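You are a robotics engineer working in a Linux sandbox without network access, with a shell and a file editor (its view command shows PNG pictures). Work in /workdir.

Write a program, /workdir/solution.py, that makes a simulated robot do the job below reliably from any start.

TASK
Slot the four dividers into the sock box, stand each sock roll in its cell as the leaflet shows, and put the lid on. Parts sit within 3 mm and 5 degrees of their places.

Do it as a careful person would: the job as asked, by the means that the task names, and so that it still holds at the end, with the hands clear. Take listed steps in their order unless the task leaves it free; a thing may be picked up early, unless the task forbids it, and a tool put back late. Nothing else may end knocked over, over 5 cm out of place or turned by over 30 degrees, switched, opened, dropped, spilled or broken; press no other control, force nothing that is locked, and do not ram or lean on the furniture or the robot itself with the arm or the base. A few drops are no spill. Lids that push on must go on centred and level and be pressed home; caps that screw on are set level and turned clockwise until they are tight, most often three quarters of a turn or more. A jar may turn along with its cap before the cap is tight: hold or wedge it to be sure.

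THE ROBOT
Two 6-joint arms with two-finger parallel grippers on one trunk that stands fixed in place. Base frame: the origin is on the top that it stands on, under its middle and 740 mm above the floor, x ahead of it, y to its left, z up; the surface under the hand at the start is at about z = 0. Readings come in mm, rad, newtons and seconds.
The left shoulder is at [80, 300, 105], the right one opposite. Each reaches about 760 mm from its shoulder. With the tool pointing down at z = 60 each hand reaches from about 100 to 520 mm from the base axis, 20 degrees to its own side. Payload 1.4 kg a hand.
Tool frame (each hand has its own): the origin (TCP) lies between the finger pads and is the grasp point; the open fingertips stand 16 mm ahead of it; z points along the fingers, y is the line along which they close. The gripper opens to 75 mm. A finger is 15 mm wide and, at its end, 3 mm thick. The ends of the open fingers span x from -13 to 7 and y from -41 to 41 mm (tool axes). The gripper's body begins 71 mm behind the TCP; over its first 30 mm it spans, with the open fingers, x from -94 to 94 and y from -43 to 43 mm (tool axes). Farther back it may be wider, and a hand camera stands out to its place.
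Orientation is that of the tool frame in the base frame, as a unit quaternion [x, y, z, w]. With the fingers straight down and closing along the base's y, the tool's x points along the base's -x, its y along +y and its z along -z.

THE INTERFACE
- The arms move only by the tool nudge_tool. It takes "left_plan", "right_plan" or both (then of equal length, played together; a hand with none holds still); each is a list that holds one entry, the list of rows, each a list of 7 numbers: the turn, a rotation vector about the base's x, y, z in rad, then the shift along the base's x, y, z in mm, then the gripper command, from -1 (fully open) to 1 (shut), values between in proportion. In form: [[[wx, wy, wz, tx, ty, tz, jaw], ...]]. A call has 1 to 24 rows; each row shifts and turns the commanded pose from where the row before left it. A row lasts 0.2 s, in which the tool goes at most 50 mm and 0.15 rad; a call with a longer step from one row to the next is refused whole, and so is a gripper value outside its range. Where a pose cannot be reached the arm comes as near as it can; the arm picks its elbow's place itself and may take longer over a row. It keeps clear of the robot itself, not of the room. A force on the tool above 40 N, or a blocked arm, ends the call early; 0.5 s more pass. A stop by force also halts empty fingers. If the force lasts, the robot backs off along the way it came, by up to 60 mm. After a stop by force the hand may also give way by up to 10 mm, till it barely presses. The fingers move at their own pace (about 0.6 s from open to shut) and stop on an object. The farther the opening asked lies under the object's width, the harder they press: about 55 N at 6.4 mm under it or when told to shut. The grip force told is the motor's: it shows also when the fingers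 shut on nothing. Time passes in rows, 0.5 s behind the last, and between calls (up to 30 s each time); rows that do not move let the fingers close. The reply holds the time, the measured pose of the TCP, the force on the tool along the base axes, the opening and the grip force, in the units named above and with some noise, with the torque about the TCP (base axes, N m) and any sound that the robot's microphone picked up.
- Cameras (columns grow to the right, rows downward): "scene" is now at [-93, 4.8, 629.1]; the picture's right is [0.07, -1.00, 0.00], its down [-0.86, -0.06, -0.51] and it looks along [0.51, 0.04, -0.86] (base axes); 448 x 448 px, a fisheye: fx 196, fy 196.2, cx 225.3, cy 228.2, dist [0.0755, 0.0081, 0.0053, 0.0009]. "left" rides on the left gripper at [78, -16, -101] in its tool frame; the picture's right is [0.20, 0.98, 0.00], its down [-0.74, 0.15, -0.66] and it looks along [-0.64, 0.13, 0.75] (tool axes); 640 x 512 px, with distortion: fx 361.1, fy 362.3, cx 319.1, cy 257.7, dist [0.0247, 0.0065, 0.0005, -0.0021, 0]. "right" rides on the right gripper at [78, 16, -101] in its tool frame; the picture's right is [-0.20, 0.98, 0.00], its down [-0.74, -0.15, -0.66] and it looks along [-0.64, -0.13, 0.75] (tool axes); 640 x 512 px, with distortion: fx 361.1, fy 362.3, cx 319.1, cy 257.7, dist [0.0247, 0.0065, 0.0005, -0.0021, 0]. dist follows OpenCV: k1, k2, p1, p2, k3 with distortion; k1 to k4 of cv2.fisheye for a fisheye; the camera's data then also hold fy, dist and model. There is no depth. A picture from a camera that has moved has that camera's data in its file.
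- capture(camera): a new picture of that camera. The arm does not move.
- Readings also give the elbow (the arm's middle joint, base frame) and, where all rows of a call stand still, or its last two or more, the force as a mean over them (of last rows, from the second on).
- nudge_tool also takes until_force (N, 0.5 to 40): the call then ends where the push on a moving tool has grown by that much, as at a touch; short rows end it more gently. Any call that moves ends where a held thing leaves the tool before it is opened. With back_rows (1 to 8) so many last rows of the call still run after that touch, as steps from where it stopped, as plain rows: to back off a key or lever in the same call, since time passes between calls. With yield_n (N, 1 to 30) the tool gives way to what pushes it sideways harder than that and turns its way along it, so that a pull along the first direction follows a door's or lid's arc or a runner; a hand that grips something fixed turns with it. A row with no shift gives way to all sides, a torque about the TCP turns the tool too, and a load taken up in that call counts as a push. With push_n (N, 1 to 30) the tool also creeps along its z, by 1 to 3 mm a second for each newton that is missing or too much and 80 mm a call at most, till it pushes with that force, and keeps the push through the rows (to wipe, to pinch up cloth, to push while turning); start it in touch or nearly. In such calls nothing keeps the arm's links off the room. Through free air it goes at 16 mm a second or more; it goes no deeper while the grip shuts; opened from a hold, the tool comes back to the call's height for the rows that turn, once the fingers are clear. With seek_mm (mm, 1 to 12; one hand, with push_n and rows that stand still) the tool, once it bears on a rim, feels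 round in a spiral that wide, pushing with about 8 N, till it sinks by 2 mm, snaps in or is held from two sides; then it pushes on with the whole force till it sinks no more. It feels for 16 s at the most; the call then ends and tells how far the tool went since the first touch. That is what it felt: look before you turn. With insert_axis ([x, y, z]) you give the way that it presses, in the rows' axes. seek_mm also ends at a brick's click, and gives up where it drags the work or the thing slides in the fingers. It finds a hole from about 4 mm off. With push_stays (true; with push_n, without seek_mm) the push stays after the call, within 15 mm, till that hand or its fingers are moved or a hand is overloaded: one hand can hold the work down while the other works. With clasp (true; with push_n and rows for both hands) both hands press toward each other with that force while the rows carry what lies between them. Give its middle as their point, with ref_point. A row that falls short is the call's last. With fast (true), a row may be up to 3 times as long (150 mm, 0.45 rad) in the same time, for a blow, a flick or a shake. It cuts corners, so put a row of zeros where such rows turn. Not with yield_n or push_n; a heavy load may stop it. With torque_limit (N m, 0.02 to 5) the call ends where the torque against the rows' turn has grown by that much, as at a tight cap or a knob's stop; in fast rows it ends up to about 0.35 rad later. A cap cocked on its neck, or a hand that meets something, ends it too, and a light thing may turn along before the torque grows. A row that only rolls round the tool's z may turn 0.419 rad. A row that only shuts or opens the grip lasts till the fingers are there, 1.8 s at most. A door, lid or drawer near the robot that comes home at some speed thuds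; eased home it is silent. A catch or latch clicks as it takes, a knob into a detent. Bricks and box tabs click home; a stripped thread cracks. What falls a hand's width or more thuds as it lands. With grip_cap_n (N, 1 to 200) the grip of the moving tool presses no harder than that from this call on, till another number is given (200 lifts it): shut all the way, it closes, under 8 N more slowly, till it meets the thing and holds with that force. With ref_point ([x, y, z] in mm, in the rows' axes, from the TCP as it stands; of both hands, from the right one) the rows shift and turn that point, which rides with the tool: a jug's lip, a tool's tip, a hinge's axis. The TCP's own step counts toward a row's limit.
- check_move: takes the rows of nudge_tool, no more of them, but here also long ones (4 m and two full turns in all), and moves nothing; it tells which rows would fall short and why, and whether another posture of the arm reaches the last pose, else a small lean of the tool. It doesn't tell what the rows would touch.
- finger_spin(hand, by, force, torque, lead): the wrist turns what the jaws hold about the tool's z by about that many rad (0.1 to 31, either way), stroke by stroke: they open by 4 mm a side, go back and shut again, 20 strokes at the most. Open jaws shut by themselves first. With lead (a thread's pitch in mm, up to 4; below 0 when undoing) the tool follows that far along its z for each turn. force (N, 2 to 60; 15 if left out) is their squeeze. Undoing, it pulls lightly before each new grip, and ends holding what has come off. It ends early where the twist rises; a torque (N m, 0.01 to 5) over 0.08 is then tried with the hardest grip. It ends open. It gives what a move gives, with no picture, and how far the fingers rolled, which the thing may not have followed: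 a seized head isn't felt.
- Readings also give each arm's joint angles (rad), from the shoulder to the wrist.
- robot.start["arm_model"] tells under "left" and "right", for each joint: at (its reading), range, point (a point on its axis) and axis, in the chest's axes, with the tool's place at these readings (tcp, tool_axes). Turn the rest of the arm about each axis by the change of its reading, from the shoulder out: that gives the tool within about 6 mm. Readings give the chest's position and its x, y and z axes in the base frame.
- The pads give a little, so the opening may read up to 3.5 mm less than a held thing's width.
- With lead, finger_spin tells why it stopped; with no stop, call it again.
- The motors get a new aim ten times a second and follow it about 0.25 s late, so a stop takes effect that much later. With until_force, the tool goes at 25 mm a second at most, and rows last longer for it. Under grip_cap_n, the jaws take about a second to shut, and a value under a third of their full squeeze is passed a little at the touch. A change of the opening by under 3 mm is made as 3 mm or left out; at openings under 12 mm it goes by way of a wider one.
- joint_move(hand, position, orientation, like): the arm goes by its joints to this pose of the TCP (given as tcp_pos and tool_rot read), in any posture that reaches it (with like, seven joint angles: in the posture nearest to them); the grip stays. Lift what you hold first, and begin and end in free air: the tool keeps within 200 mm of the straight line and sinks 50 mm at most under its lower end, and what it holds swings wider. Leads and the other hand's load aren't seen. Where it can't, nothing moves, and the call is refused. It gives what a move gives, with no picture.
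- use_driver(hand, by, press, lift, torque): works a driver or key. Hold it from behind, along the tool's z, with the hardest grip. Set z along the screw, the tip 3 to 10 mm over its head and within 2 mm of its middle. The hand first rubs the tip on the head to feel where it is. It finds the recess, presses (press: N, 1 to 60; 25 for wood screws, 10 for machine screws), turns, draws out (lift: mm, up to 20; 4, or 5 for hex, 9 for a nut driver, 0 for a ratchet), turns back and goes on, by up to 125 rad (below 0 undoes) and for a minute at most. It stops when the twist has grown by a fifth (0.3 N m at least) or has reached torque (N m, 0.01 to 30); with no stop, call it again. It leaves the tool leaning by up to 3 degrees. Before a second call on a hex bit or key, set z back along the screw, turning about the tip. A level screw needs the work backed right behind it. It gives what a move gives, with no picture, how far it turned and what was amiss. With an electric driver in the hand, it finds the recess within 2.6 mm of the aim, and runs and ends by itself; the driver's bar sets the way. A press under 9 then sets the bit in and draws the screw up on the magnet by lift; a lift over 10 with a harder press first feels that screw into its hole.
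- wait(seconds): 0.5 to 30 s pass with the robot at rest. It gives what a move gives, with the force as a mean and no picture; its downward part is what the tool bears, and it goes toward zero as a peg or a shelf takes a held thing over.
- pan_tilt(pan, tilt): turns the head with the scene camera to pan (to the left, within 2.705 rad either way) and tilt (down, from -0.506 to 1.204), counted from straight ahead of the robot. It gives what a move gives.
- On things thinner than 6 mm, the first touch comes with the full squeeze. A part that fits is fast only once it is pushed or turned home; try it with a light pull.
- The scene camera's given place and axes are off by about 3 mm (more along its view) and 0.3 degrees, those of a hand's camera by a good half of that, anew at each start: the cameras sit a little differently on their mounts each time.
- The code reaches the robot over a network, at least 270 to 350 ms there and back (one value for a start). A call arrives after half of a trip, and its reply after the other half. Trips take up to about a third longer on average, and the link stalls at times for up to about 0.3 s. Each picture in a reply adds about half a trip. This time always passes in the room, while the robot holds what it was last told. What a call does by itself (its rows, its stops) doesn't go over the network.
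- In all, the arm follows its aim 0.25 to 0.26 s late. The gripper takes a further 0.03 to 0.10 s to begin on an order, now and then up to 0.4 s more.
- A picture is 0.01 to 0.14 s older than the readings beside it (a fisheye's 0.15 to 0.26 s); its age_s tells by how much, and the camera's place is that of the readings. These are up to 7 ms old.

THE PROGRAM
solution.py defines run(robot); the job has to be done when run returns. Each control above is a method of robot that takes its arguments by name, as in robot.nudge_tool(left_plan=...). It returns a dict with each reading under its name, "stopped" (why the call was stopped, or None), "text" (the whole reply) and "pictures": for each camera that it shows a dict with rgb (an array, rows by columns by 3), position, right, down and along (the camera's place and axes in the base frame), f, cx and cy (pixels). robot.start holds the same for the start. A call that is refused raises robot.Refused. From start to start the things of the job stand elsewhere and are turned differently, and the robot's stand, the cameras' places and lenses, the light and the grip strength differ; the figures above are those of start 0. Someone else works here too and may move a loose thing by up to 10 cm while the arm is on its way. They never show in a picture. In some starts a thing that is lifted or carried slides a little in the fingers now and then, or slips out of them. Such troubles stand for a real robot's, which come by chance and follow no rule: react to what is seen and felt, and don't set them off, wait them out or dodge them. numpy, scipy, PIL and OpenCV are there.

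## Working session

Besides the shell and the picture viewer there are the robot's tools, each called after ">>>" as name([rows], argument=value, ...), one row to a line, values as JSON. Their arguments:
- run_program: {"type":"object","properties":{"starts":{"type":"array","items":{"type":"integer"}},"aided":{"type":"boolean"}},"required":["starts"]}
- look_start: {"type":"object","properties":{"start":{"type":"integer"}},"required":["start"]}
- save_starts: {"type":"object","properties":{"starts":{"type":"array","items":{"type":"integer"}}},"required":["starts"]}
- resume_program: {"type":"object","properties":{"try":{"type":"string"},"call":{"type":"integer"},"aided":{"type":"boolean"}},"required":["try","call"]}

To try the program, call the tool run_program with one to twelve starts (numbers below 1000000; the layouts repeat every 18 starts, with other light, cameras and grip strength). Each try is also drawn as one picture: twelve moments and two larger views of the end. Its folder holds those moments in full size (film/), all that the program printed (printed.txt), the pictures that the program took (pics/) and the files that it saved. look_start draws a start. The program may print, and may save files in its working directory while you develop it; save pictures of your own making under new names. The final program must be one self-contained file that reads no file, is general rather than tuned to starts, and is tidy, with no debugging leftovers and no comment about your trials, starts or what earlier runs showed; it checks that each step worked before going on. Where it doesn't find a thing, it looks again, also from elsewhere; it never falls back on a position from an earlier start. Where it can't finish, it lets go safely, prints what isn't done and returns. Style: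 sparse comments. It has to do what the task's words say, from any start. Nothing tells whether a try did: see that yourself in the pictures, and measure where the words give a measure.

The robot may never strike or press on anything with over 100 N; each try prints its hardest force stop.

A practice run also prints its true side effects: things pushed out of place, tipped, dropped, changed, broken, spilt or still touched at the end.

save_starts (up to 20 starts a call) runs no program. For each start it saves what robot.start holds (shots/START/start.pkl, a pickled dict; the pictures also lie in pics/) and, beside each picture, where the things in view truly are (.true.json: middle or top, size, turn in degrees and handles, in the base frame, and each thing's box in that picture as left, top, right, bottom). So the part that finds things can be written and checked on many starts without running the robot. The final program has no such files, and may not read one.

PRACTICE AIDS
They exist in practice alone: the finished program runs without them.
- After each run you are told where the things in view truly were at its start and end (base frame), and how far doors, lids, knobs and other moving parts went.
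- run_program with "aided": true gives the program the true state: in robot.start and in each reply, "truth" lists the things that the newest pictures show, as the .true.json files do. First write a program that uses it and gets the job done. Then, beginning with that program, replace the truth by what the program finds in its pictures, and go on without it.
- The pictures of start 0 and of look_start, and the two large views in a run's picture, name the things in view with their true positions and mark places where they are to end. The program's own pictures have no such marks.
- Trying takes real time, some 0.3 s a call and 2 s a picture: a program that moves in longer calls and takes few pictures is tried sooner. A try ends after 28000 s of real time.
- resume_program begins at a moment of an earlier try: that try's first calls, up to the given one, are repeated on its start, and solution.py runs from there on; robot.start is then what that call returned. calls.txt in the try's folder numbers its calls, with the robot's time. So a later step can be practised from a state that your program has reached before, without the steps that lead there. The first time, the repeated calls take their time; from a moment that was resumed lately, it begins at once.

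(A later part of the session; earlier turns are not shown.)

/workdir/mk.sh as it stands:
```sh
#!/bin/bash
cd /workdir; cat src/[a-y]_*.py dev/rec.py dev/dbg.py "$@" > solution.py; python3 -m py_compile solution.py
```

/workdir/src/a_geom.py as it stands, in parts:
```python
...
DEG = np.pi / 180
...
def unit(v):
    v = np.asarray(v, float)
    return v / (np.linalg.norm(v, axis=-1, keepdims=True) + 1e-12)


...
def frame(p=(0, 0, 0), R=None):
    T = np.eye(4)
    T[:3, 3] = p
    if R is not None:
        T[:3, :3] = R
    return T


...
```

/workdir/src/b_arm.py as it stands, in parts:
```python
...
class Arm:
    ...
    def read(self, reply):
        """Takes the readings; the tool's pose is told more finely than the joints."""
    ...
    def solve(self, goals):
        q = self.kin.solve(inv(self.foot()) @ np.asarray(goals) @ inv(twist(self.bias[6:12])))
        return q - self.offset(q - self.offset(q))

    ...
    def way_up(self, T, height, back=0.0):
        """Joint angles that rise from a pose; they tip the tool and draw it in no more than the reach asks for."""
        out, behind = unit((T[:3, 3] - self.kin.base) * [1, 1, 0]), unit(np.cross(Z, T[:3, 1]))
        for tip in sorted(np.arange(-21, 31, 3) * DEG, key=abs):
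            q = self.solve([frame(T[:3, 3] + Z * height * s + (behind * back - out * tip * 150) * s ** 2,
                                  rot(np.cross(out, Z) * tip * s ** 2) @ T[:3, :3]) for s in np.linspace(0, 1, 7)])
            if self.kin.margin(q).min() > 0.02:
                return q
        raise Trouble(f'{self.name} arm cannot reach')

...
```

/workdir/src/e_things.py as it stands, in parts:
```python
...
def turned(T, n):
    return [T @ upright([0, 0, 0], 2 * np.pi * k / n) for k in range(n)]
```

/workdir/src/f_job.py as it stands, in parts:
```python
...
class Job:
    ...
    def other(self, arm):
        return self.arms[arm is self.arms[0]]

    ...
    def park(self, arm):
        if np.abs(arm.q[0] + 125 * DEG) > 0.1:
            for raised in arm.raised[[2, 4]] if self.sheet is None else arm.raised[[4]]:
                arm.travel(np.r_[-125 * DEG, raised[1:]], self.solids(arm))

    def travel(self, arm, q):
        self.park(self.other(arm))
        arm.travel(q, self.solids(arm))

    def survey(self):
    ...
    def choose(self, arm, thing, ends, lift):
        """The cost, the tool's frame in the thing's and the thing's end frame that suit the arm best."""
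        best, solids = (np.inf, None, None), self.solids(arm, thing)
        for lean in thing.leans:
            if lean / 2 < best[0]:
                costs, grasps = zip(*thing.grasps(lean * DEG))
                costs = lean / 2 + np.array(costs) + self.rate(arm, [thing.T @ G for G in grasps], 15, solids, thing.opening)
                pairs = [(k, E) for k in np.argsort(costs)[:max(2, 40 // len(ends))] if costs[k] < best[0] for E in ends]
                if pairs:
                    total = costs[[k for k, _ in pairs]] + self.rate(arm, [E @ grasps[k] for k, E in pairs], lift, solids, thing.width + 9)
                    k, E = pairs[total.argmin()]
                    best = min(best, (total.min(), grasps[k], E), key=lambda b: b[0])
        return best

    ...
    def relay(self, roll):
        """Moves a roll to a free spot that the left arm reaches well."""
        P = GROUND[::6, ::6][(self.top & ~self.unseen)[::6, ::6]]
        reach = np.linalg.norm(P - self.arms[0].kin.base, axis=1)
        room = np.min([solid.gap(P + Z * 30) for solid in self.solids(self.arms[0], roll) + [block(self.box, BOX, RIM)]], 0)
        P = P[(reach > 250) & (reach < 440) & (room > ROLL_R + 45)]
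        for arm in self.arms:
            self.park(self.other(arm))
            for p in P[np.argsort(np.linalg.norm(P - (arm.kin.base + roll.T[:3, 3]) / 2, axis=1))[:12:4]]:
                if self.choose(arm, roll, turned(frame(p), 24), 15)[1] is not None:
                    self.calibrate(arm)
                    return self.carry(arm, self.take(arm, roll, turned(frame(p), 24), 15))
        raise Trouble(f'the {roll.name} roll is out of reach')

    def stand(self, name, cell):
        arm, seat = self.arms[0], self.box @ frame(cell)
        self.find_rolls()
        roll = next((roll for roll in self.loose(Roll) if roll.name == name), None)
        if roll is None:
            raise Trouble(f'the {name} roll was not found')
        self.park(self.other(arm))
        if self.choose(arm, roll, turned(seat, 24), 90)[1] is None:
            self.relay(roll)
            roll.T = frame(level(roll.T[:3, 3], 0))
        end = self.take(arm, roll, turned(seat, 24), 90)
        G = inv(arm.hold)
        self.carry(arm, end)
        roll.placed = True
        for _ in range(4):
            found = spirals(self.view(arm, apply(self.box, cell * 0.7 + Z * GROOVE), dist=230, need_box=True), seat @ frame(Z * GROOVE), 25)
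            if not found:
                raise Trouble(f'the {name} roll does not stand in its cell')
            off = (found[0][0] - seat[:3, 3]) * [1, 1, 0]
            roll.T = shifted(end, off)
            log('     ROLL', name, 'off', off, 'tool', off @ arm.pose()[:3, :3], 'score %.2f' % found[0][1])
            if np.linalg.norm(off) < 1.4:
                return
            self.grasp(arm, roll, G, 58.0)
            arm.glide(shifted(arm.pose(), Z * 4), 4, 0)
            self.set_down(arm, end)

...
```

```bash
cd /workdir && cat dev/r1.py dev/dbg.py dev/rec.py dev/off.py dev/t2.py dev/fakeall.sh dev/fake.py dev/env.py; ls runs shots
```

```text
def run(robot):
    robot = Recorder(robot)
    if _os.path.exists('/workdir/dev/resume.txt'):
        job, S = _restore(open('/workdir/dev/resume.txt').read().strip(), robot); first = S['step']
        for a in job.arms: a.read(robot.start)
    else: job, first = Job(robot), -1
    try:
        if first < 0:
            job.survey(); job.calibrate(job.arms[0]); job.read_leaflet(); log(job.plan)
        steps = [(job.slot, s) for s in SLOTS] + [(job.stand, s) for s in zip(job.plan, CELLS)] + [(job.cover, ())]
        for k, (f, a) in enumerate(steps):
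            if k >= first: checkpoint(job, k); f(*a)
        checkpoint(job, 99)
    except Exception:
        log(_tb.format_exc()); print(_tb.format_exc()[-300:])
    _draw()


import sys as _sys, copy as _copy, traceback as _tb
np.set_printoptions(precision=1, suppress=True, linewidth=220)
_os.makedirs('dbg', exist_ok=True)
_LOG = open('log.txt', 'w')
def log(*a):
    print(*a, file=_LOG); _LOG.flush()
def _where():
    f, out = _sys._getframe(2), []
    while f is not None:
        if f.f_code.co_name in ('slot', 'stand', 'cover', 'take', 'calibrate', 'read_leaflet', 'find_dividers', 'find_rolls', 'carry', 'drag', 'check', 'mend'): out.append('%s:%d' % (f.f_code.co_name, f.f_lineno))
        f = f.f_back
    return '/'.join(out[::-1])
def _dump(job, name, light=False, **extra):
    def plain(o, drop=()): return {k: v for k, v in o.__dict__.items() if k not in ('robot', 'edges', 'seen_in', 'kin', 'held', 'arms', 'things', 'busy') + drop}
    S = dict(job=plain(job, ('top', 'hints', 'unseen') if light else ()), things=[(type(t).__name__, plain(t)) for t in job.things],
             arms=[(plain(a, ('reply',) if light else ()), a.kin.__dict__, job.things.index(a.held) if a.held in job.things else None) for a in job.arms], **extra)
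    _pickle.dump(S, open(name, 'wb'))
def _restore(name, robot):
    S = _pickle.load(open(name, 'rb'))
    def make(c, d):
        o = c.__new__(c); o.__dict__.update(d); return o
    job = make(Job, S['job']); job.robot = robot; job.busy = None
    job.things = [make(globals()[c], d) for c, d in S['things']]
    for t in job.things:
        t.seen_in = None
        if isinstance(t, Divider): t.edges = Divider(t.name, t.T).edges
    job.arms = []
    for d, k, h in S['arms']:
        a = make(Arm, d); a.kin = make(Kinematics, k); a.robot = robot; a.held = None if h is None else job.things[h]; job.arms.append(a)
    return job, S
_views = []
def _draw():
    while _views:
        n, tag, v = _views.pop(0)
        im = (255 * (np.clip(v.rgb[..., ::-1], 0, 255) / 255) ** 0.8).astype(np.uint8).copy()
        for f, c in ((getattr(v, 'box', None), (0, 255, 0)), (getattr(v, 'fit', None), (255, 255, 0))):
            if f is not None and hasattr(f, 'uv'):
                for u, hh, vv in zip(f.uv, f.hit, f.free):
                    if vv: cv2.circle(im, tuple(int(x) for x in u.round()), 1, c if hh else (0, 0, 255), -1)
        f = getattr(v, 'fit', None)
        if f is not None: log('     fit %d: hits %d share %.2f strain %.1f d' % (n, f.hits, f.share, f.strain), getattr(f, 'd', np.zeros(6)) / ([DEG] * 3 + [1] * 3), 'sd', np.sqrt(np.diag(f.C)) / ([DEG] * 3 + [1] * 3))
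        cv2.putText(im, '%d %s' % (n, tag), (5, 500), 0, 0.6, (255, 255, 255), 2)
        cv2.imwrite('dbg/%03d.jpg' % n, im)
_look = Job.look
def _dbg_look(self, arm, *a, **k):
    _draw()
    n, tag = self.robot._n + 1, _where()
    _dump(self, 'dbg/%03d.pkl' % n, True, tag=tag, hand=arm.name)
    before = arm.pose()
    _fix = arm.fix
    got = []
    def fix(view, *a): got.append(view); return _fix(view, *a)
    arm.fix = fix
    try: return _look(self, arm, *a, **k)
    finally:
        del arm.fix
        if got:
            v = got[0]; f = getattr(v, 'box', None); _views.append((n, tag, v))
            if f is not None: log('%3d %-5s %-34s box %s hits %3d share %.2f strain %4.1f' % (n, arm.name, tag, 'ok' if f.good else '--', f.hits, f.share, f.strain), 'moved', (arm.pose() - before)[:3, 3], rotvec(arm.pose()[:3, :3] @ before[:3, :3].T) / DEG, 'tcp', arm.pose()[:3, 3], 'w %.1f' % arm.width, 'F', arm.force, 'rolls', len(self.loose(Roll)))
Job.look = _dbg_look
_settle = Arm.settle
def _dbg_settle(self, goal, *a, **k):
    n = self.robot._n; e0 = untwist(inv(self.pose()) @ goal)
    _settle(self, goal, *a, **k)
    e = untwist(inv(self.pose()) @ goal)
    log('     settle %s calls %d from' % (_where(), self.robot._n - n), e0 / ([DEG] * 3 + [1] * 3), 'to', e / ([DEG] * 3 + [1] * 3), 'F', self.force)
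Arm.settle = _dbg_settle
_glide = Arm.glide
def _dbg_glide(self, goal, *a, **k):
    _glide(self, goal, *a, **k)
    log('     glide %d %s left' % (self.robot._n, _where()), untwist(inv(self.pose()) @ goal) / ([DEG] * 3 + [1] * 3), 'F', self.force)
Arm.glide = _dbg_glide
_choose = Job.choose
def _dbg_choose(self, arm, thing, *a, **k):
    t0 = _time.process_time(); r = _choose(self, arm, thing, *a, **k)
    if r[1] is None: log('     choose', arm.name, thing.name, thing.T[:3, 3], 'none')
    else:
        def yl(T): return '(yaw %.0f lean %.0f)' % (np.arctan2(-T[0, 1], T[1, 1]) / DEG, np.arccos(np.clip(-T[2, 2], -1, 1)) / DEG)
        log('     choose', arm.name, thing.name, thing.T[:3, 3], 'cost %.0f' % r[0], r[1][:3, 3], yl(thing.T @ r[1]), yl(r[2] @ r[1]), 't %.1f' % (_time.process_time() - t0))
    return r
Job.choose = _dbg_choose
def checkpoint(job, step):
    _draw(); _dump(job, 'cp_%03d.pkl' % job.robot._n, step=step); log('CHECKPOINT call', job.robot._n, 'step', step, 'cpu %.0f' % _time.process_time())
import pickle as _pickle, os as _os, time as _time


class Recorder:
    def __init__(self, robot):
        self._robot, self._n = robot, 0
        self.start = robot.start
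        self._f = open('rec.pkl', 'wb')
        self._put('start', {}, robot.start)

    def _put(self, name, kw, r):
        r = dict(r)
        r['pictures'] = {c: {k: v for k, v in p.items() if k != 'rgb'} for c, p in (r.get('pictures') or {}).items()}
        _pickle.dump((self._n, name, kw, r), self._f)
        self._f.flush()

    def note(self, what, **kw):
        _pickle.dump((self._n, 'note', dict(what=what, **kw), {}), self._f)
        self._f.flush()

    def __getattr__(self, name):
        f = getattr(self._robot, name)
        if not callable(f) or isinstance(f, type):
            return f

        def call(**kw):
            self._n += 1
            r = f(**kw)
            self._put(name, kw, r)
            return r
        return call
"""Offline access to the looks of a run."""
exec(open('/workdir/dev/env.py').read())
import os
_src=open('/workdir/dev/dbg.py').read(); _pickle=pickle
exec(_src[_src.index('def _restore'):_src.index('_views = []')])
class Rb:
    def __init__(s,p): s.p=p
    def capture(s,camera): return dict(pictures={camera:pic(s.p)})
def looks(d,match=''):
    R={n:r for n,name,kw,r in records(d) if name=='capture'}
    cp=sorted(glob.glob(d+'/cp_*.pkl'))
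    full=pickle.load(open(cp[0],'rb'))['job'] if cp else {}
    for f in sorted(glob.glob(d+'/dbg/*.pkl')):
        n=int(os.path.basename(f)[:-4]); S=pickle.load(open(f,'rb'))
        if match in S['tag'] and n in R:
            p=R[n]['pictures'][S['hand']]
            job,S=_restore(f,Rb(p))
            for k in ('top','hints','unseen'):
                if k in full: setattr(job,k,full[k].copy())
            job.truth=R[n].get('truth'); job.file=p['file']
            yield n,S['tag'],job,[a for a in job.arms if a.name==S['hand']][0]
def marks(v,fits,box=None,k=3,gamma=0.8):
    im=(255*(np.clip(v.rgb[...,::-1],0,255)/255)**gamma).astype(np.uint8).copy()
    x0,y0,x1,y1=box or (0,0,640,512); im=cv2.resize(im[y0:y1,x0:x1],None,fx=k,fy=k,interpolation=cv2.INTER_CUBIC)
    for f in fits:
        if hasattr(f,'uv'):
            for u,hh,vv in zip(f.uv,f.hit,f.free):
                cv2.circle(im,tuple(int(x) for x in ((u-[x0,y0]+.5)*k-.5).round()),1,((255,255,0) if hh else (0,0,255)) if vv else (255,0,0),-1)
    return im
exec(open('/workdir/dev/env.py').read())
DS=sorted(glob.glob('runs/01[34]_*'))
def scene(d,k=1):
    tag,note,last,p=shots(d)[k]
    v=View(pic(p))
    t,ok=v.sample(v.rgb,grid(np.arange(60,260,8),np.arange(-200,150,8),[0])); v.balance(np.median(t,0)); v.last=last
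    return v
def truth(d): return [r for r in records(d) if r[1]=='note'][-1][2]['things']
def tp(things,n):
    t=[t for t in things if t['name']==n][0]; return upright([*t['centre'][:2],0],t['yaw']*DEG+np.pi/2)
def dif(A,B): return 'none' if A is None else '%s %5.1f'%((A-B)[:3,3].round(1),wrap(yaw_of(A)-yaw_of(B),np.pi)/DEG)
if __name__=='__main__':
  for d in DS:
    th=truth(d); v=scene(d,int(sys.argv[1])); t0=time.time()
    B=find_box(v); Ld=find_lid(v); S=find_sheet(v,B)
    print(d[-2:],'box',dif(B,tp(th,'sock box')),'lid',dif(Ld,tp(th,'sock box lid')),'sheet',dif(S,tp(th,'leaflet')@frame([-94,0,0])),'%.1f'%(np.arctan2(-S[2,0],S[2,2])/DEG),'t %.1f'%(time.time()-t0))
#!/bin/bash
export OMP_NUM_THREADS=1 OPENBLAS_NUM_THREADS=1; cd /workdir
printf '%s\n' "$@" | xargs -P2 -I{} sh -c 'python3 dev/fake.py {} > /tmp/f{}.txt 2>&1'
for k in "$@"; do echo "$k: $(grep -c 'release.*in box' /tmp/f$k.txt) in box, $(grep -c 'on table' /tmp/f$k.txt) on table; $(grep -v FAKE /tmp/f$k.txt | grep . | tail -2 | tr '\n' ' ' | cut -c1-160) $(grep -A30 Traceback /tmp/fake$k/log.txt | grep -o ', in [a-z_]*' | cut -c6- | grep -v dbg | tr '\n' '/')"; done
"""Offline stand-in: exact kinematics with a bias, ray-cast pictures, no physics.  usage: fake.py start [...]"""
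import sys, os, glob, pickle, time
sys.path.insert(0, '/workdir/dev')
from load import records, pic, shots
K = int(sys.argv[1]); d = glob.glob('/workdir/runs/01[34]_start%d' % (18 + K % 18))[0]
os.makedirs('/tmp/fake%d' % K, exist_ok=True); os.chdir('/tmp/fake%d' % K); os.system('rm -rf dbg cp_*')
exec(compile(open('/workdir/solution.py').read(), '/workdir/solution.py', 'exec'))
OAK, WAL = np.array([2.0, 1.35, 0.6]), np.array([1.15, 0.68, 0.38])
def tone_rgb(t, k=1.0):
    c = np.exp([t[1] * k, 0, t[2] * k]); return c / np.cbrt(c.prod()) * np.exp(t[0])
class Fake:
    class Refused(Exception): pass
    def __init__(s):
        R = records(d); s.start = dict(R[0][3]); s.start['pictures'] = {c: pic(p) for c, p in s.start['pictures'].items()}
        s.scene = pic(shots(d)[1][3]); th = [r for r in R if r[1] == 'note'][-1][2]['things']
        s.A = {h: Arm(s, h, np.array([0, 0, 105.])) for h in ('left', 'right')}; rng = np.random.default_rng(K)
        s.cmd = {h: a.told.copy() for h, a in s.A.items()}; s.w = dict(left=75., right=75.); s.held = {}; s.t = 0; s.rays = {}
        for a in s.A.values(): a.bias = rng.normal(size=24) * Arm.ERRORS * np.r_[np.full(12, 0.8), np.zeros(12)]
        s.th = {}
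        for i, t in enumerate(th):
            n = t['name']; T = upright([*t['centre'][:2], t['foot_top_z'][0]], t['yaw'] * DEG)
            if 'roll' in n: s.th[n.split()[0]] = ['roll', T]
            elif 'divider' in n: s.th[n.split()[0] + str(i)] = [n.split()[0], T]
            elif 'lid' in n: s.th['lid'] = ['lid', T @ upright([0, 0, 0], np.pi / 2)]
            elif 'box' in n: s.box = T @ upright([0, 0, 0], np.pi / 2)
            else: s.sheet = T @ upright([0, 0, 0], np.pi / 2) @ frame([-94, 0, 0], rot(Y * SHEET_LEAN))
    def reply(s):
        r = dict(stopped=None, text='', t=s.t, pictures={})
        for h, a in s.A.items():
            T = a.kin.pose(a.q)
            r.update({h + '_tcp_pos': T[:3, 3].tolist(), h + '_tool_rot': Rot.from_matrix(T[:3, :3]).as_quat().tolist(), h + '_width': s.w[h], h + '_wrist_force': [0, 0, 0],
                      h + '_joint angles': np.insert(a.q, 2, 0).tolist(), h + '_grip_force': 0, h + '_wrist_torque': [0, 0, 0]})
        return r
    def pan_tilt(s, **k): return s.reply()
    def wait(s, **k): return s.reply()
    def joint_move(s, **k): return s.reply()
    def nudge_tool(s, left_plan=None, right_plan=None, **k):
        h = 'left' if left_plan else 'right'; a = s.A[h]; rows = np.array((left_plan or right_plan)[0]); P = []
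        assert len(rows) <= 24 and np.linalg.norm(rows[:, 3:6], axis=1).max() <= 50 and np.linalg.norm(rows[:, :3], axis=1).max() <= 0.15 and np.abs(rows[:, 6]).max() <= 1, rows
        for r in rows: s.cmd[h] = frame(s.cmd[h][:3, 3] + r[3:6], rot(r[:3]) @ s.cmd[h][:3, :3]); P.append(s.cmd[h])
        Q = a.kin.solve(P); s.t += 0.2 * len(rows) + 0.8
        if a.kin.margin(Q).min() < -0.03: print('   FAKE out of reach', h, a.kin.margin(Q).min()); return dict(s.reply(), text='out of reach')
        for q in Q:
            e = q - a.q; fr = np.array([2, 3, 3, 5, 6, 12]) / 1000; a.q = a.q + np.sign(e) * np.maximum(np.abs(e) - fr, 0)
        T = a.pose(); want = 37.5 * (1 - rows[-1, 6])
        if h in s.held:
            n, H, w = s.held[h]; s.th[n][1] = T @ H
            if want > w + 2:
                del s.held[h]; U = s.th[n][1]; B = inv(s.box) @ U; inside = (np.abs(B[:2, 3]) < BOX).all()
                z = (75 if n == 'lid' else FLOOR) if inside else 0
                print('   FAKE release', n, 'in box' if inside else 'on table', (B if inside else U)[:3, 3].round(1), 'yaw %.1f tilt %.1f' % (yaw_of(B) / DEG, np.arccos(min(1, U[2, 2])) / DEG))
                s.th[n][1] = levelled(U, z)
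        elif want < s.w[h]:
            for n, (kind, U) in s.th.items():
                p = apply(inv(U) @ T, [-2, 0, 5]); w = dict(roll=47.1, lid=26.9).get(kind, 3.0)
                ok = abs(p[0]) < LENGTH[kind] / 2 and abs(p[1]) < s.w[h] / 2 and p[2] < TALL if kind in LENGTH else np.hypot(*p[:2]) < 14 and p[2] < (64 if kind == 'roll' else 40)
                if ok and want < w:
                    H = inv(T) @ U
                    if kind in LENGTH:
                        y = H[:3, 1]; v = np.cross(y, Y * np.sign(y[1])); H = frame(R=rot(v)) @ H; H[1, 3] = 0
                    else: H[1, 3] -= apply(H, Z * p[2])[1]
                    s.held[h] = (n, H, w); s.th[n][1] = T @ H; print('   FAKE grasp', h, n, p.round(1))
        s.w[h] = max(want, s.held[h][2]) if h in s.held else want
        return s.reply()
    def capture(s, camera):
        if camera == 'scene': return dict(pictures=dict(scene=s.scene))
        a, p = s.A[camera], s.start['pictures'][camera]; C = a.pose() @ a.mount; v = View(p)
        if camera not in s.rays:
            uv = grid(np.arange(512), np.arange(640))[:, ::-1]
            xy = cv2.undistortPoints(uv[:, None], np.array([[v.f[0], 0, v.c[0]], [0, v.f[1], v.c[1]], [0, 0, 1]]), v.k[:5])[:, 0]
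            s.rays[camera] = np.c_[xy, np.ones(len(xy))].reshape(512, 640, 3).astype(np.float32)
        D = s.rays[camera]; dz = D @ C[2, :3]; depth = np.where(dz < -1e-3, -C[2, 3] / np.minimum(dz, -1e-3), 1e4); im = np.ones((512, 640, 3), np.float32)
        def draw(T, half, col, cyl=False, tex=None):
            half = np.array(half, float); M = inv(T) @ C; Pc = apply(inv(M), grid(*[np.linspace(-1, 1, 5)] * 3) * half)
            if Pc[:, 2].max() < 5: return
            uv = v.pixels(Pc); lo = np.clip(uv.min(0) - 25, 0, [640, 512]).astype(int); hi = np.clip(uv.max(0) + 25, 0, [640, 512]).astype(int)
            if (hi <= lo).any(): return
            roi = np.s_[lo[1]:hi[1], lo[0]:hi[0]]; dd = D[roi] @ M[:3, :3].T.astype(np.float32) + 1e-9; o = M[:3, 3].astype(np.float32)
            t1, t2 = (-half.astype(np.float32) - o) / dd, (half.astype(np.float32) - o) / dd; tn, tf = np.minimum(t1, t2), np.maximum(t1, t2)
            if cyl:
                A = dd[..., 0] ** 2 + dd[..., 1] ** 2; B = dd[..., 0] * o[0] + dd[..., 1] * o[1]; q = B * B - A * (o[0] ** 2 + o[1] ** 2 - half[0] ** 2); r = np.sqrt(np.maximum(q, 0))
                tn[..., 0] = tn[..., 1] = (-B - r) / A; tf[..., 0] = tf[..., 1] = np.where(q > 0, (-B + r) / A, -1)
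            t = np.maximum(np.maximum(tn[..., 0], tn[..., 1]), tn[..., 2]); hit = (t < np.minimum(np.minimum(tf[..., 0], tf[..., 1]), tf[..., 2])) & (t > 1) & (t < depth[roi])
            top = tn[..., 2][hit] == t[hit]; c = np.where(top, 1.0, 0.62)[:, None] * col
            if tex: c = tex(o + dd[hit] * t[hit][:, None], top, c)
            im[roi][hit] = c; depth[roi][hit] = t[hit]
        for b in border(s.box, WALL, RIM): draw(b.T, b.half, OAK)
        draw(s.box, [*BOX - 1, FLOOR], OAK * 0.85)
        def panel(P, top, c):
            c[:] = 1.9; P = P + [0, 0, SHEET[1] / 2] - PANEL
            for k, n in enumerate(SOCKS): c[np.hypot(P[:, 1] - 29.3 * (1 - k % 3), P[:, 2] - 24.5 * (1 - k // 3)) < 8] = tone_rgb(np.array(SOCKS[n]) * 0.65 + [0, 0.05, -0.08])
            return c
        draw(s.sheet @ frame([1, 0, SHEET[1] / 2]), [1, *SHEET / 2], OAK, tex=panel)
        def spiral(P, top, c):
            r = np.hypot(P[:, 0], P[:, 1]); return c * (1 + 0.15 * top * np.cos(r * 2 * np.pi / SPIRAL - np.arctan2(P[:, 1], P[:, 0])))[:, None]
        for n, (kind, U) in s.th.items():
            if kind == 'roll': draw(U @ frame(Z * 31), [24, 24, 31], tone_rgb(SOCKS[n]), True, spiral)
            elif kind == 'lid':
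                for b in border(U, LID_BAR, LID_TOP): draw(b.T, b.half, OAK)
                draw(U @ frame(Z * 29), [14, 14, 6], OAK, True)
            else:
                for c in (0, 1.5, 3): draw(U @ frame(Z * 24), [LENGTH[kind] / 2 - c, THICK[kind] / 2, 21 + c], OAK * 1.05 if kind == 'long' else WAL)
        rgb = np.uint8(np.clip(im * 105, 0, 255)); T = a.kin.pose(a.q) @ a.mount
        return dict(pictures={camera: dict(p, rgb=rgb, position=T[:3, 3], right=T[:3, 0], down=T[:3, 1], along=T[:3, 2])})
F = Fake(); run(F); print('done', K, 'time %.0f' % F.t, 'cpu %.0f' % time.process_time())
import sys,glob,pickle,json,time
sys.path.insert(0,'/workdir/dev')
for _f in sorted(glob.glob('/workdir/src/[a-y]_*.py')): exec(compile(open(_f).read(),_f,'exec'))
from load import *
from mont import mont
from zoom import zoom
np.set_printoptions(precision=2,suppress=True,linewidth=190)
runs:
002_start1
003_start1
004_start1
005_start2
006_start10
006_start3
007_start1
008_start1
009_start1
010_start1
011_start1
012_start0
012_start16
013_start18
013_start19
013_start20
013_start21
013_start22
013_start23
013_start24
013_start25
013_start26
014_start27
014_start28
014_start29
014_start30
014_start31
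014_start32
014_start33
014_start34
014_start35
015_start18
015_start19
016_start18
016_start19

shots:
0
1
10
11
12
13
14
15
16
17
2
3
4
5
6
7
8
9
```

View /workdir/start0/pics/000_scene.png

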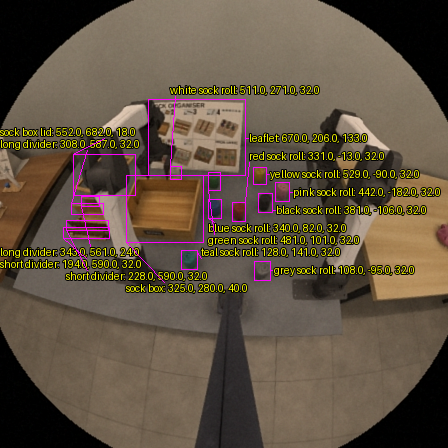

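```bash
cd /workdir && ls dev/resume.txt 2>/dev/null; python3 - <<'E'
import re
p='src/b_arm.py'; s=open(p).read()
s=s.replace("""        out, behind = unit((T[:3, 3] - self.kin.base) * [1, 1, 0]), unit(np.cross(Z, T[:3, 1]))
        for tip in sorted(np.arange(-21, 31, 3) * DEG, key=abs):
            q = self.solve([frame(T[:3, 3] + Z * height * s + (behind * back - out * tip * 150) * s ** 2,
""","""        radial = (T[:3, 3] - self.kin.base) * [1, 1, 0]
        out, behind, draw = unit(radial), unit(np.cross(Z, T[:3, 1])), np.clip(0.75 * (np.linalg.norm(radial) - 250), -75, 150)
        for tip in sorted(np.arange(-21, 31, 3) * DEG, key=abs):
            q = self.solve([frame(T[:3, 3] + Z * height * s + (behind * back - out * tip * draw) * s ** 2,
""")
open(p,'w').write(s)
p='src/f_job.py'; s=open(p).read()
s=s.replace("""        best, solids = (np.inf, None, None), self.solids(arm, thing)
""","""        self.park(self.other(arm))
        best, solids = (np.inf, None, None), self.solids(arm, thing)
""")
s=s.replace("""            self.park(self.other(arm))
            for p in P[np""","""            for p in P[np""")
s=s.replace("""        self.park(self.other(arm))
        if self.choose(arm, roll, turned(seat""","""        if self.choose(arm, roll, turned(seat""")
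open(p,'w').write(s)
E
./mk.sh dev/r1.py
```

```text
(no output)
```

>>> run_program(starts=[25,27,29], aided=true)

```text
start 25: the program ran to its end; ended at 100 s after 49 calls; force stops 1, the hardest at 48 N; side effects: sockbox long is still touched; picture: runs/017_start25/film.png
truly, at the start (base frame, mm): long divider middle [262.0, 590.0, 32.0], turned -90.0 degrees; short divider middle [194.0, 590.0, 32.0], turned -90.0 degrees; long divider middle [309.0, 568.0, 32.0], turned -90.0 degrees; short divider middle [228.0, 590.0, 32.0], turned -90.0 degrees; black sock roll middle [413.0, 71.0, 32.0], turned 122.0 degrees; grey sock roll middle [378.0, -121.0, 32.0], turned -1.0 degrees; white sock roll middle [265.0, 67.0, 32.0], turned 8.0 degrees; blue sock roll middle [106.0, -84.0, 32.0], turned -15.0 degrees; green sock roll middle [272.0, -56.0, 32.0], turned 121.0 degrees; teal sock roll middle [119.0, 194.0, 32.0], turned -18.0 degrees; red sock roll middle [479.0, -24.0, 32.0], turned -8.0 degrees; yellow sock roll middle [86.0, 106.0, 32.0], turned 29.0 degrees; pink sock roll middle [491.0, 173.0, 32.0], turned 84.0 degrees; sock box lid middle [522.0, 713.0, 18.0], turned 158.0 degrees; sock box middle [325.0, 280.0, 40.0], turned -90.0 degrees; leaflet middle [674.0, 220.0, 133.0], turned -90.0 degrees
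truly, at the end (base frame, mm): long divider middle [262.0, 590.0, 32.0], turned -90.0 degrees; short divider middle [194.0, 590.0, 32.0], turned -90.0 degrees; long divider middle [360.0, 280.0, 69.0], turned -89.0 degrees; short divider middle [228.0, 590.0, 32.0], turned -90.0 degrees; black sock roll middle [413.0, 71.0, 32.0], turned 122.0 degrees; grey sock roll middle [378.0, -121.0, 32.0], turned -1.0 degrees; white sock roll middle [265.0, 67.0, 32.0], turned 8.0 degrees; blue sock roll middle [106.0, -84.0, 32.0], turned -15.0 degrees; green sock roll middle [272.0, -56.0, 32.0], turned 121.0 degrees; teal sock roll middle [119.0, 194.0, 32.0], turned -18.0 degrees; red sock roll middle [479.0, -24.0, 32.0], turned -8.0 degrees; yellow sock roll middle [86.0, 106.0, 32.0], turned 29.0 degrees; pink sock roll middle [491.0, 173.0, 32.0], turned 84.0 degrees; sock box lid middle [522.0, 713.0, 18.0], turned 158.0 degrees; sock box middle [325.0, 280.0, 40.0], turned -90.0 degrees; leaflet middle [674.0, 220.0, 133.0], turned -90.0 degrees
28, in send
    raise Trouble(f"{self.name} arm stopped: {self.reply['stopped'] or 'out of reach'}")
<run_path>.Trouble: left arm stopped: stopped in row 11 (left hand): the force on the tool passed its limit at 48 N (the readings are from after the stop); the commanded pose is now the measured one

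start 27: the program ran to its end; ended at 132 s after 67 calls; force stops 0; side effects: sockbox long is still touched; picture: runs/017_start27/film.png
truly, at the start (base frame, mm): long divider middle [157.0, 593.0, 24.0], turned -84.0 degrees; short divider middle [194.0, 590.0, 32.0], turned -90.0 degrees; long divider middle [296.0, 589.0, 32.0], turned -90.0 degrees; short divider middle [228.0, 590.0, 32.0], turned -90.0 degrees; black sock roll middle [338.0, -117.0, 32.0], turned 106.0 degrees; grey sock roll middle [256.0, -130.0, 32.0], turned -34.0 degrees; white sock roll middle [483.0, -50.0, 32.0], turned -110.0 degrees; blue sock roll middle [191.0, -43.0, 32.0], turned 16.0 degrees; green sock roll middle [391.0, -8.0, 32.0], turned -48.0 degrees; teal sock roll middle [347.0, 85.0, 32.0], turned 108.0 degrees; red sock roll middle [167.0, 89.0, 32.0], turned -54.0 degrees; yellow sock roll middle [370.0, -226.0, 32.0], turned 24.0 degrees; pink sock roll middle [504.0, 179.0, 32.0], turned -148.0 degrees; sock box lid middle [459.0, 595.0, 18.0], turned -83.0 degrees; sock box middle [325.0, 280.0, 40.0], turned -90.0 degrees; leaflet middle [675.0, 159.0, 133.0], turned -88.0 degrees
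truly, at the end (base frame, mm): long divider middle [158.0, 596.0, 119.0], turned -83.0 degrees; short divider middle [194.0, 590.0, 32.0], turned -90.0 degrees; long divider middle [362.0, 280.0, 30.0], turned 90.0 degrees; short divider middle [228.0, 590.0, 32.0], turned -90.0 degrees; black sock roll middle [338.0, -117.0, 32.0], turned 106.0 degrees; grey sock roll middle [256.0, -130.0, 32.0], turned -34.0 degrees; white sock roll middle [483.0, -50.0, 32.0], turned -110.0 degrees; blue sock roll middle [191.0, -43.0, 32.0], turned 16.0 degrees; green sock roll middle [391.0, -8.0, 32.0], turned -48.0 degrees; teal sock roll middle [347.0, 85.0, 32.0], turned 108.0 degrees; red sock roll middle [167.0, 89.0, 32.0], turned -54.0 degrees; yellow sock roll middle [370.0, -226.0, 32.0], turned 24.0 degrees; pink sock roll middle [504.0, 179.0, 32.0], turned -148.0 degrees; sock box lid middle [459.0, 595.0, 18.0], turned -83.0 degrees; sock box middle [325.0, 280.0, 40.0], turned -90.0 degrees
           ~^^^^
  File "solution.py", line 1176, in slot
    self.travel(arm, arm.way_up(tool(70, 100), 30)[-1])
                     ~~~~~~~~~~^^^^^^^^^^^^^^^^^^^
  File "solution.py", line 385, in way_up
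    raise Trouble(f'{self.name} arm cannot reach')
<run_path>.Trouble: left arm cannot reach

start 29: the program ran to its end; ended at 100 s after 48 calls; force stops 1, the hardest at 48 N; side effects: sockbox long is still touched; picture: runs/017_start29/film.png
truly, at the start (base frame, mm): long divider middle [346.0, 539.0, 24.0], turned -84.0 degrees; short divider middle [194.0, 540.0, 32.0], turned -90.0 degrees; long divider middle [296.0, 540.0, 32.0], turned -90.0 degrees; short divider middle [228.0, 540.0, 32.0], turned -90.0 degrees; black sock roll middle [185.0, 2.0, 32.0], turned 30.0 degrees; grey sock roll middle [143.0, 143.0, 32.0], turned 52.0 degrees; white sock roll middle [492.0, 205.0, 32.0], turned 101.0 degrees; blue sock roll middle [276.0, 24.0, 32.0], turned -54.0 degrees; green sock roll middle [426.0, -205.0, 32.0], turned 54.0 degrees; teal sock roll middle [264.0, -136.0, 32.0], turned 127.0 degrees; red sock roll middle [127.0, -218.0, 32.0], turned -57.0 degrees; yellow sock roll middle [86.0, -90.0, 32.0], turned -78.0 degrees; pink sock roll middle [425.0, -120.0, 32.0], turned 94.0 degrees; sock box lid middle [524.0, 545.0, 18.0], turned 85.0 degrees; sock box middle [325.0, 230.0, 40.0], turned -90.0 degrees; leaflet middle [659.0, 146.0, 133.0], turned -90.0 degrees
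truly, at the end (base frame, mm): long divider middle [346.0, 539.0, 24.0], turned -84.0 degrees; short divider middle [194.0, 540.0, 32.0], turned -90.0 degrees; long divider middle [358.0, 230.0, 78.0], turned 90.0 degrees; short divider middle [228.0, 540.0, 32.0], turned -90.0 degrees; black sock roll middle [185.0, 2.0, 32.0], turned 30.0 degrees; grey sock roll middle [143.0, 143.0, 32.0], turned 52.0 degrees; white sock roll middle [492.0, 205.0, 32.0], turned 101.0 degrees; blue sock roll middle [276.0, 24.0, 32.0], turned -54.0 degrees; green sock roll middle [426.0, -205.0, 32.0], turned 54.0 degrees; teal sock roll middle [264.0, -136.0, 32.0], turned 127.0 degrees; red sock roll middle [127.0, -218.0, 32.0], turned -57.0 degrees; yellow sock roll middle [86.0, -90.0, 32.0], turned -78.0 degrees; pink sock roll middle [425.0, -120.0, 32.0], turned 94.0 degrees; sock box lid middle [524.0, 545.0, 18.0], turned 85.0 degrees; sock box middle [325.0, 230.0, 40.0], turned -90.0 degrees; leaflet middle [659.0, 146.0, 133.0], turned -90.0 degrees
328, in send
    raise Trouble(f"{self.name} arm stopped: {self.reply['stopped'] or 'out of reach'}")
<run_path>.Trouble: left arm stopped: stopped in row 8 (left hand): the force on the tool passed its limit at 48 N (the readings are from after the stop); the commanded pose is now the measured one
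```

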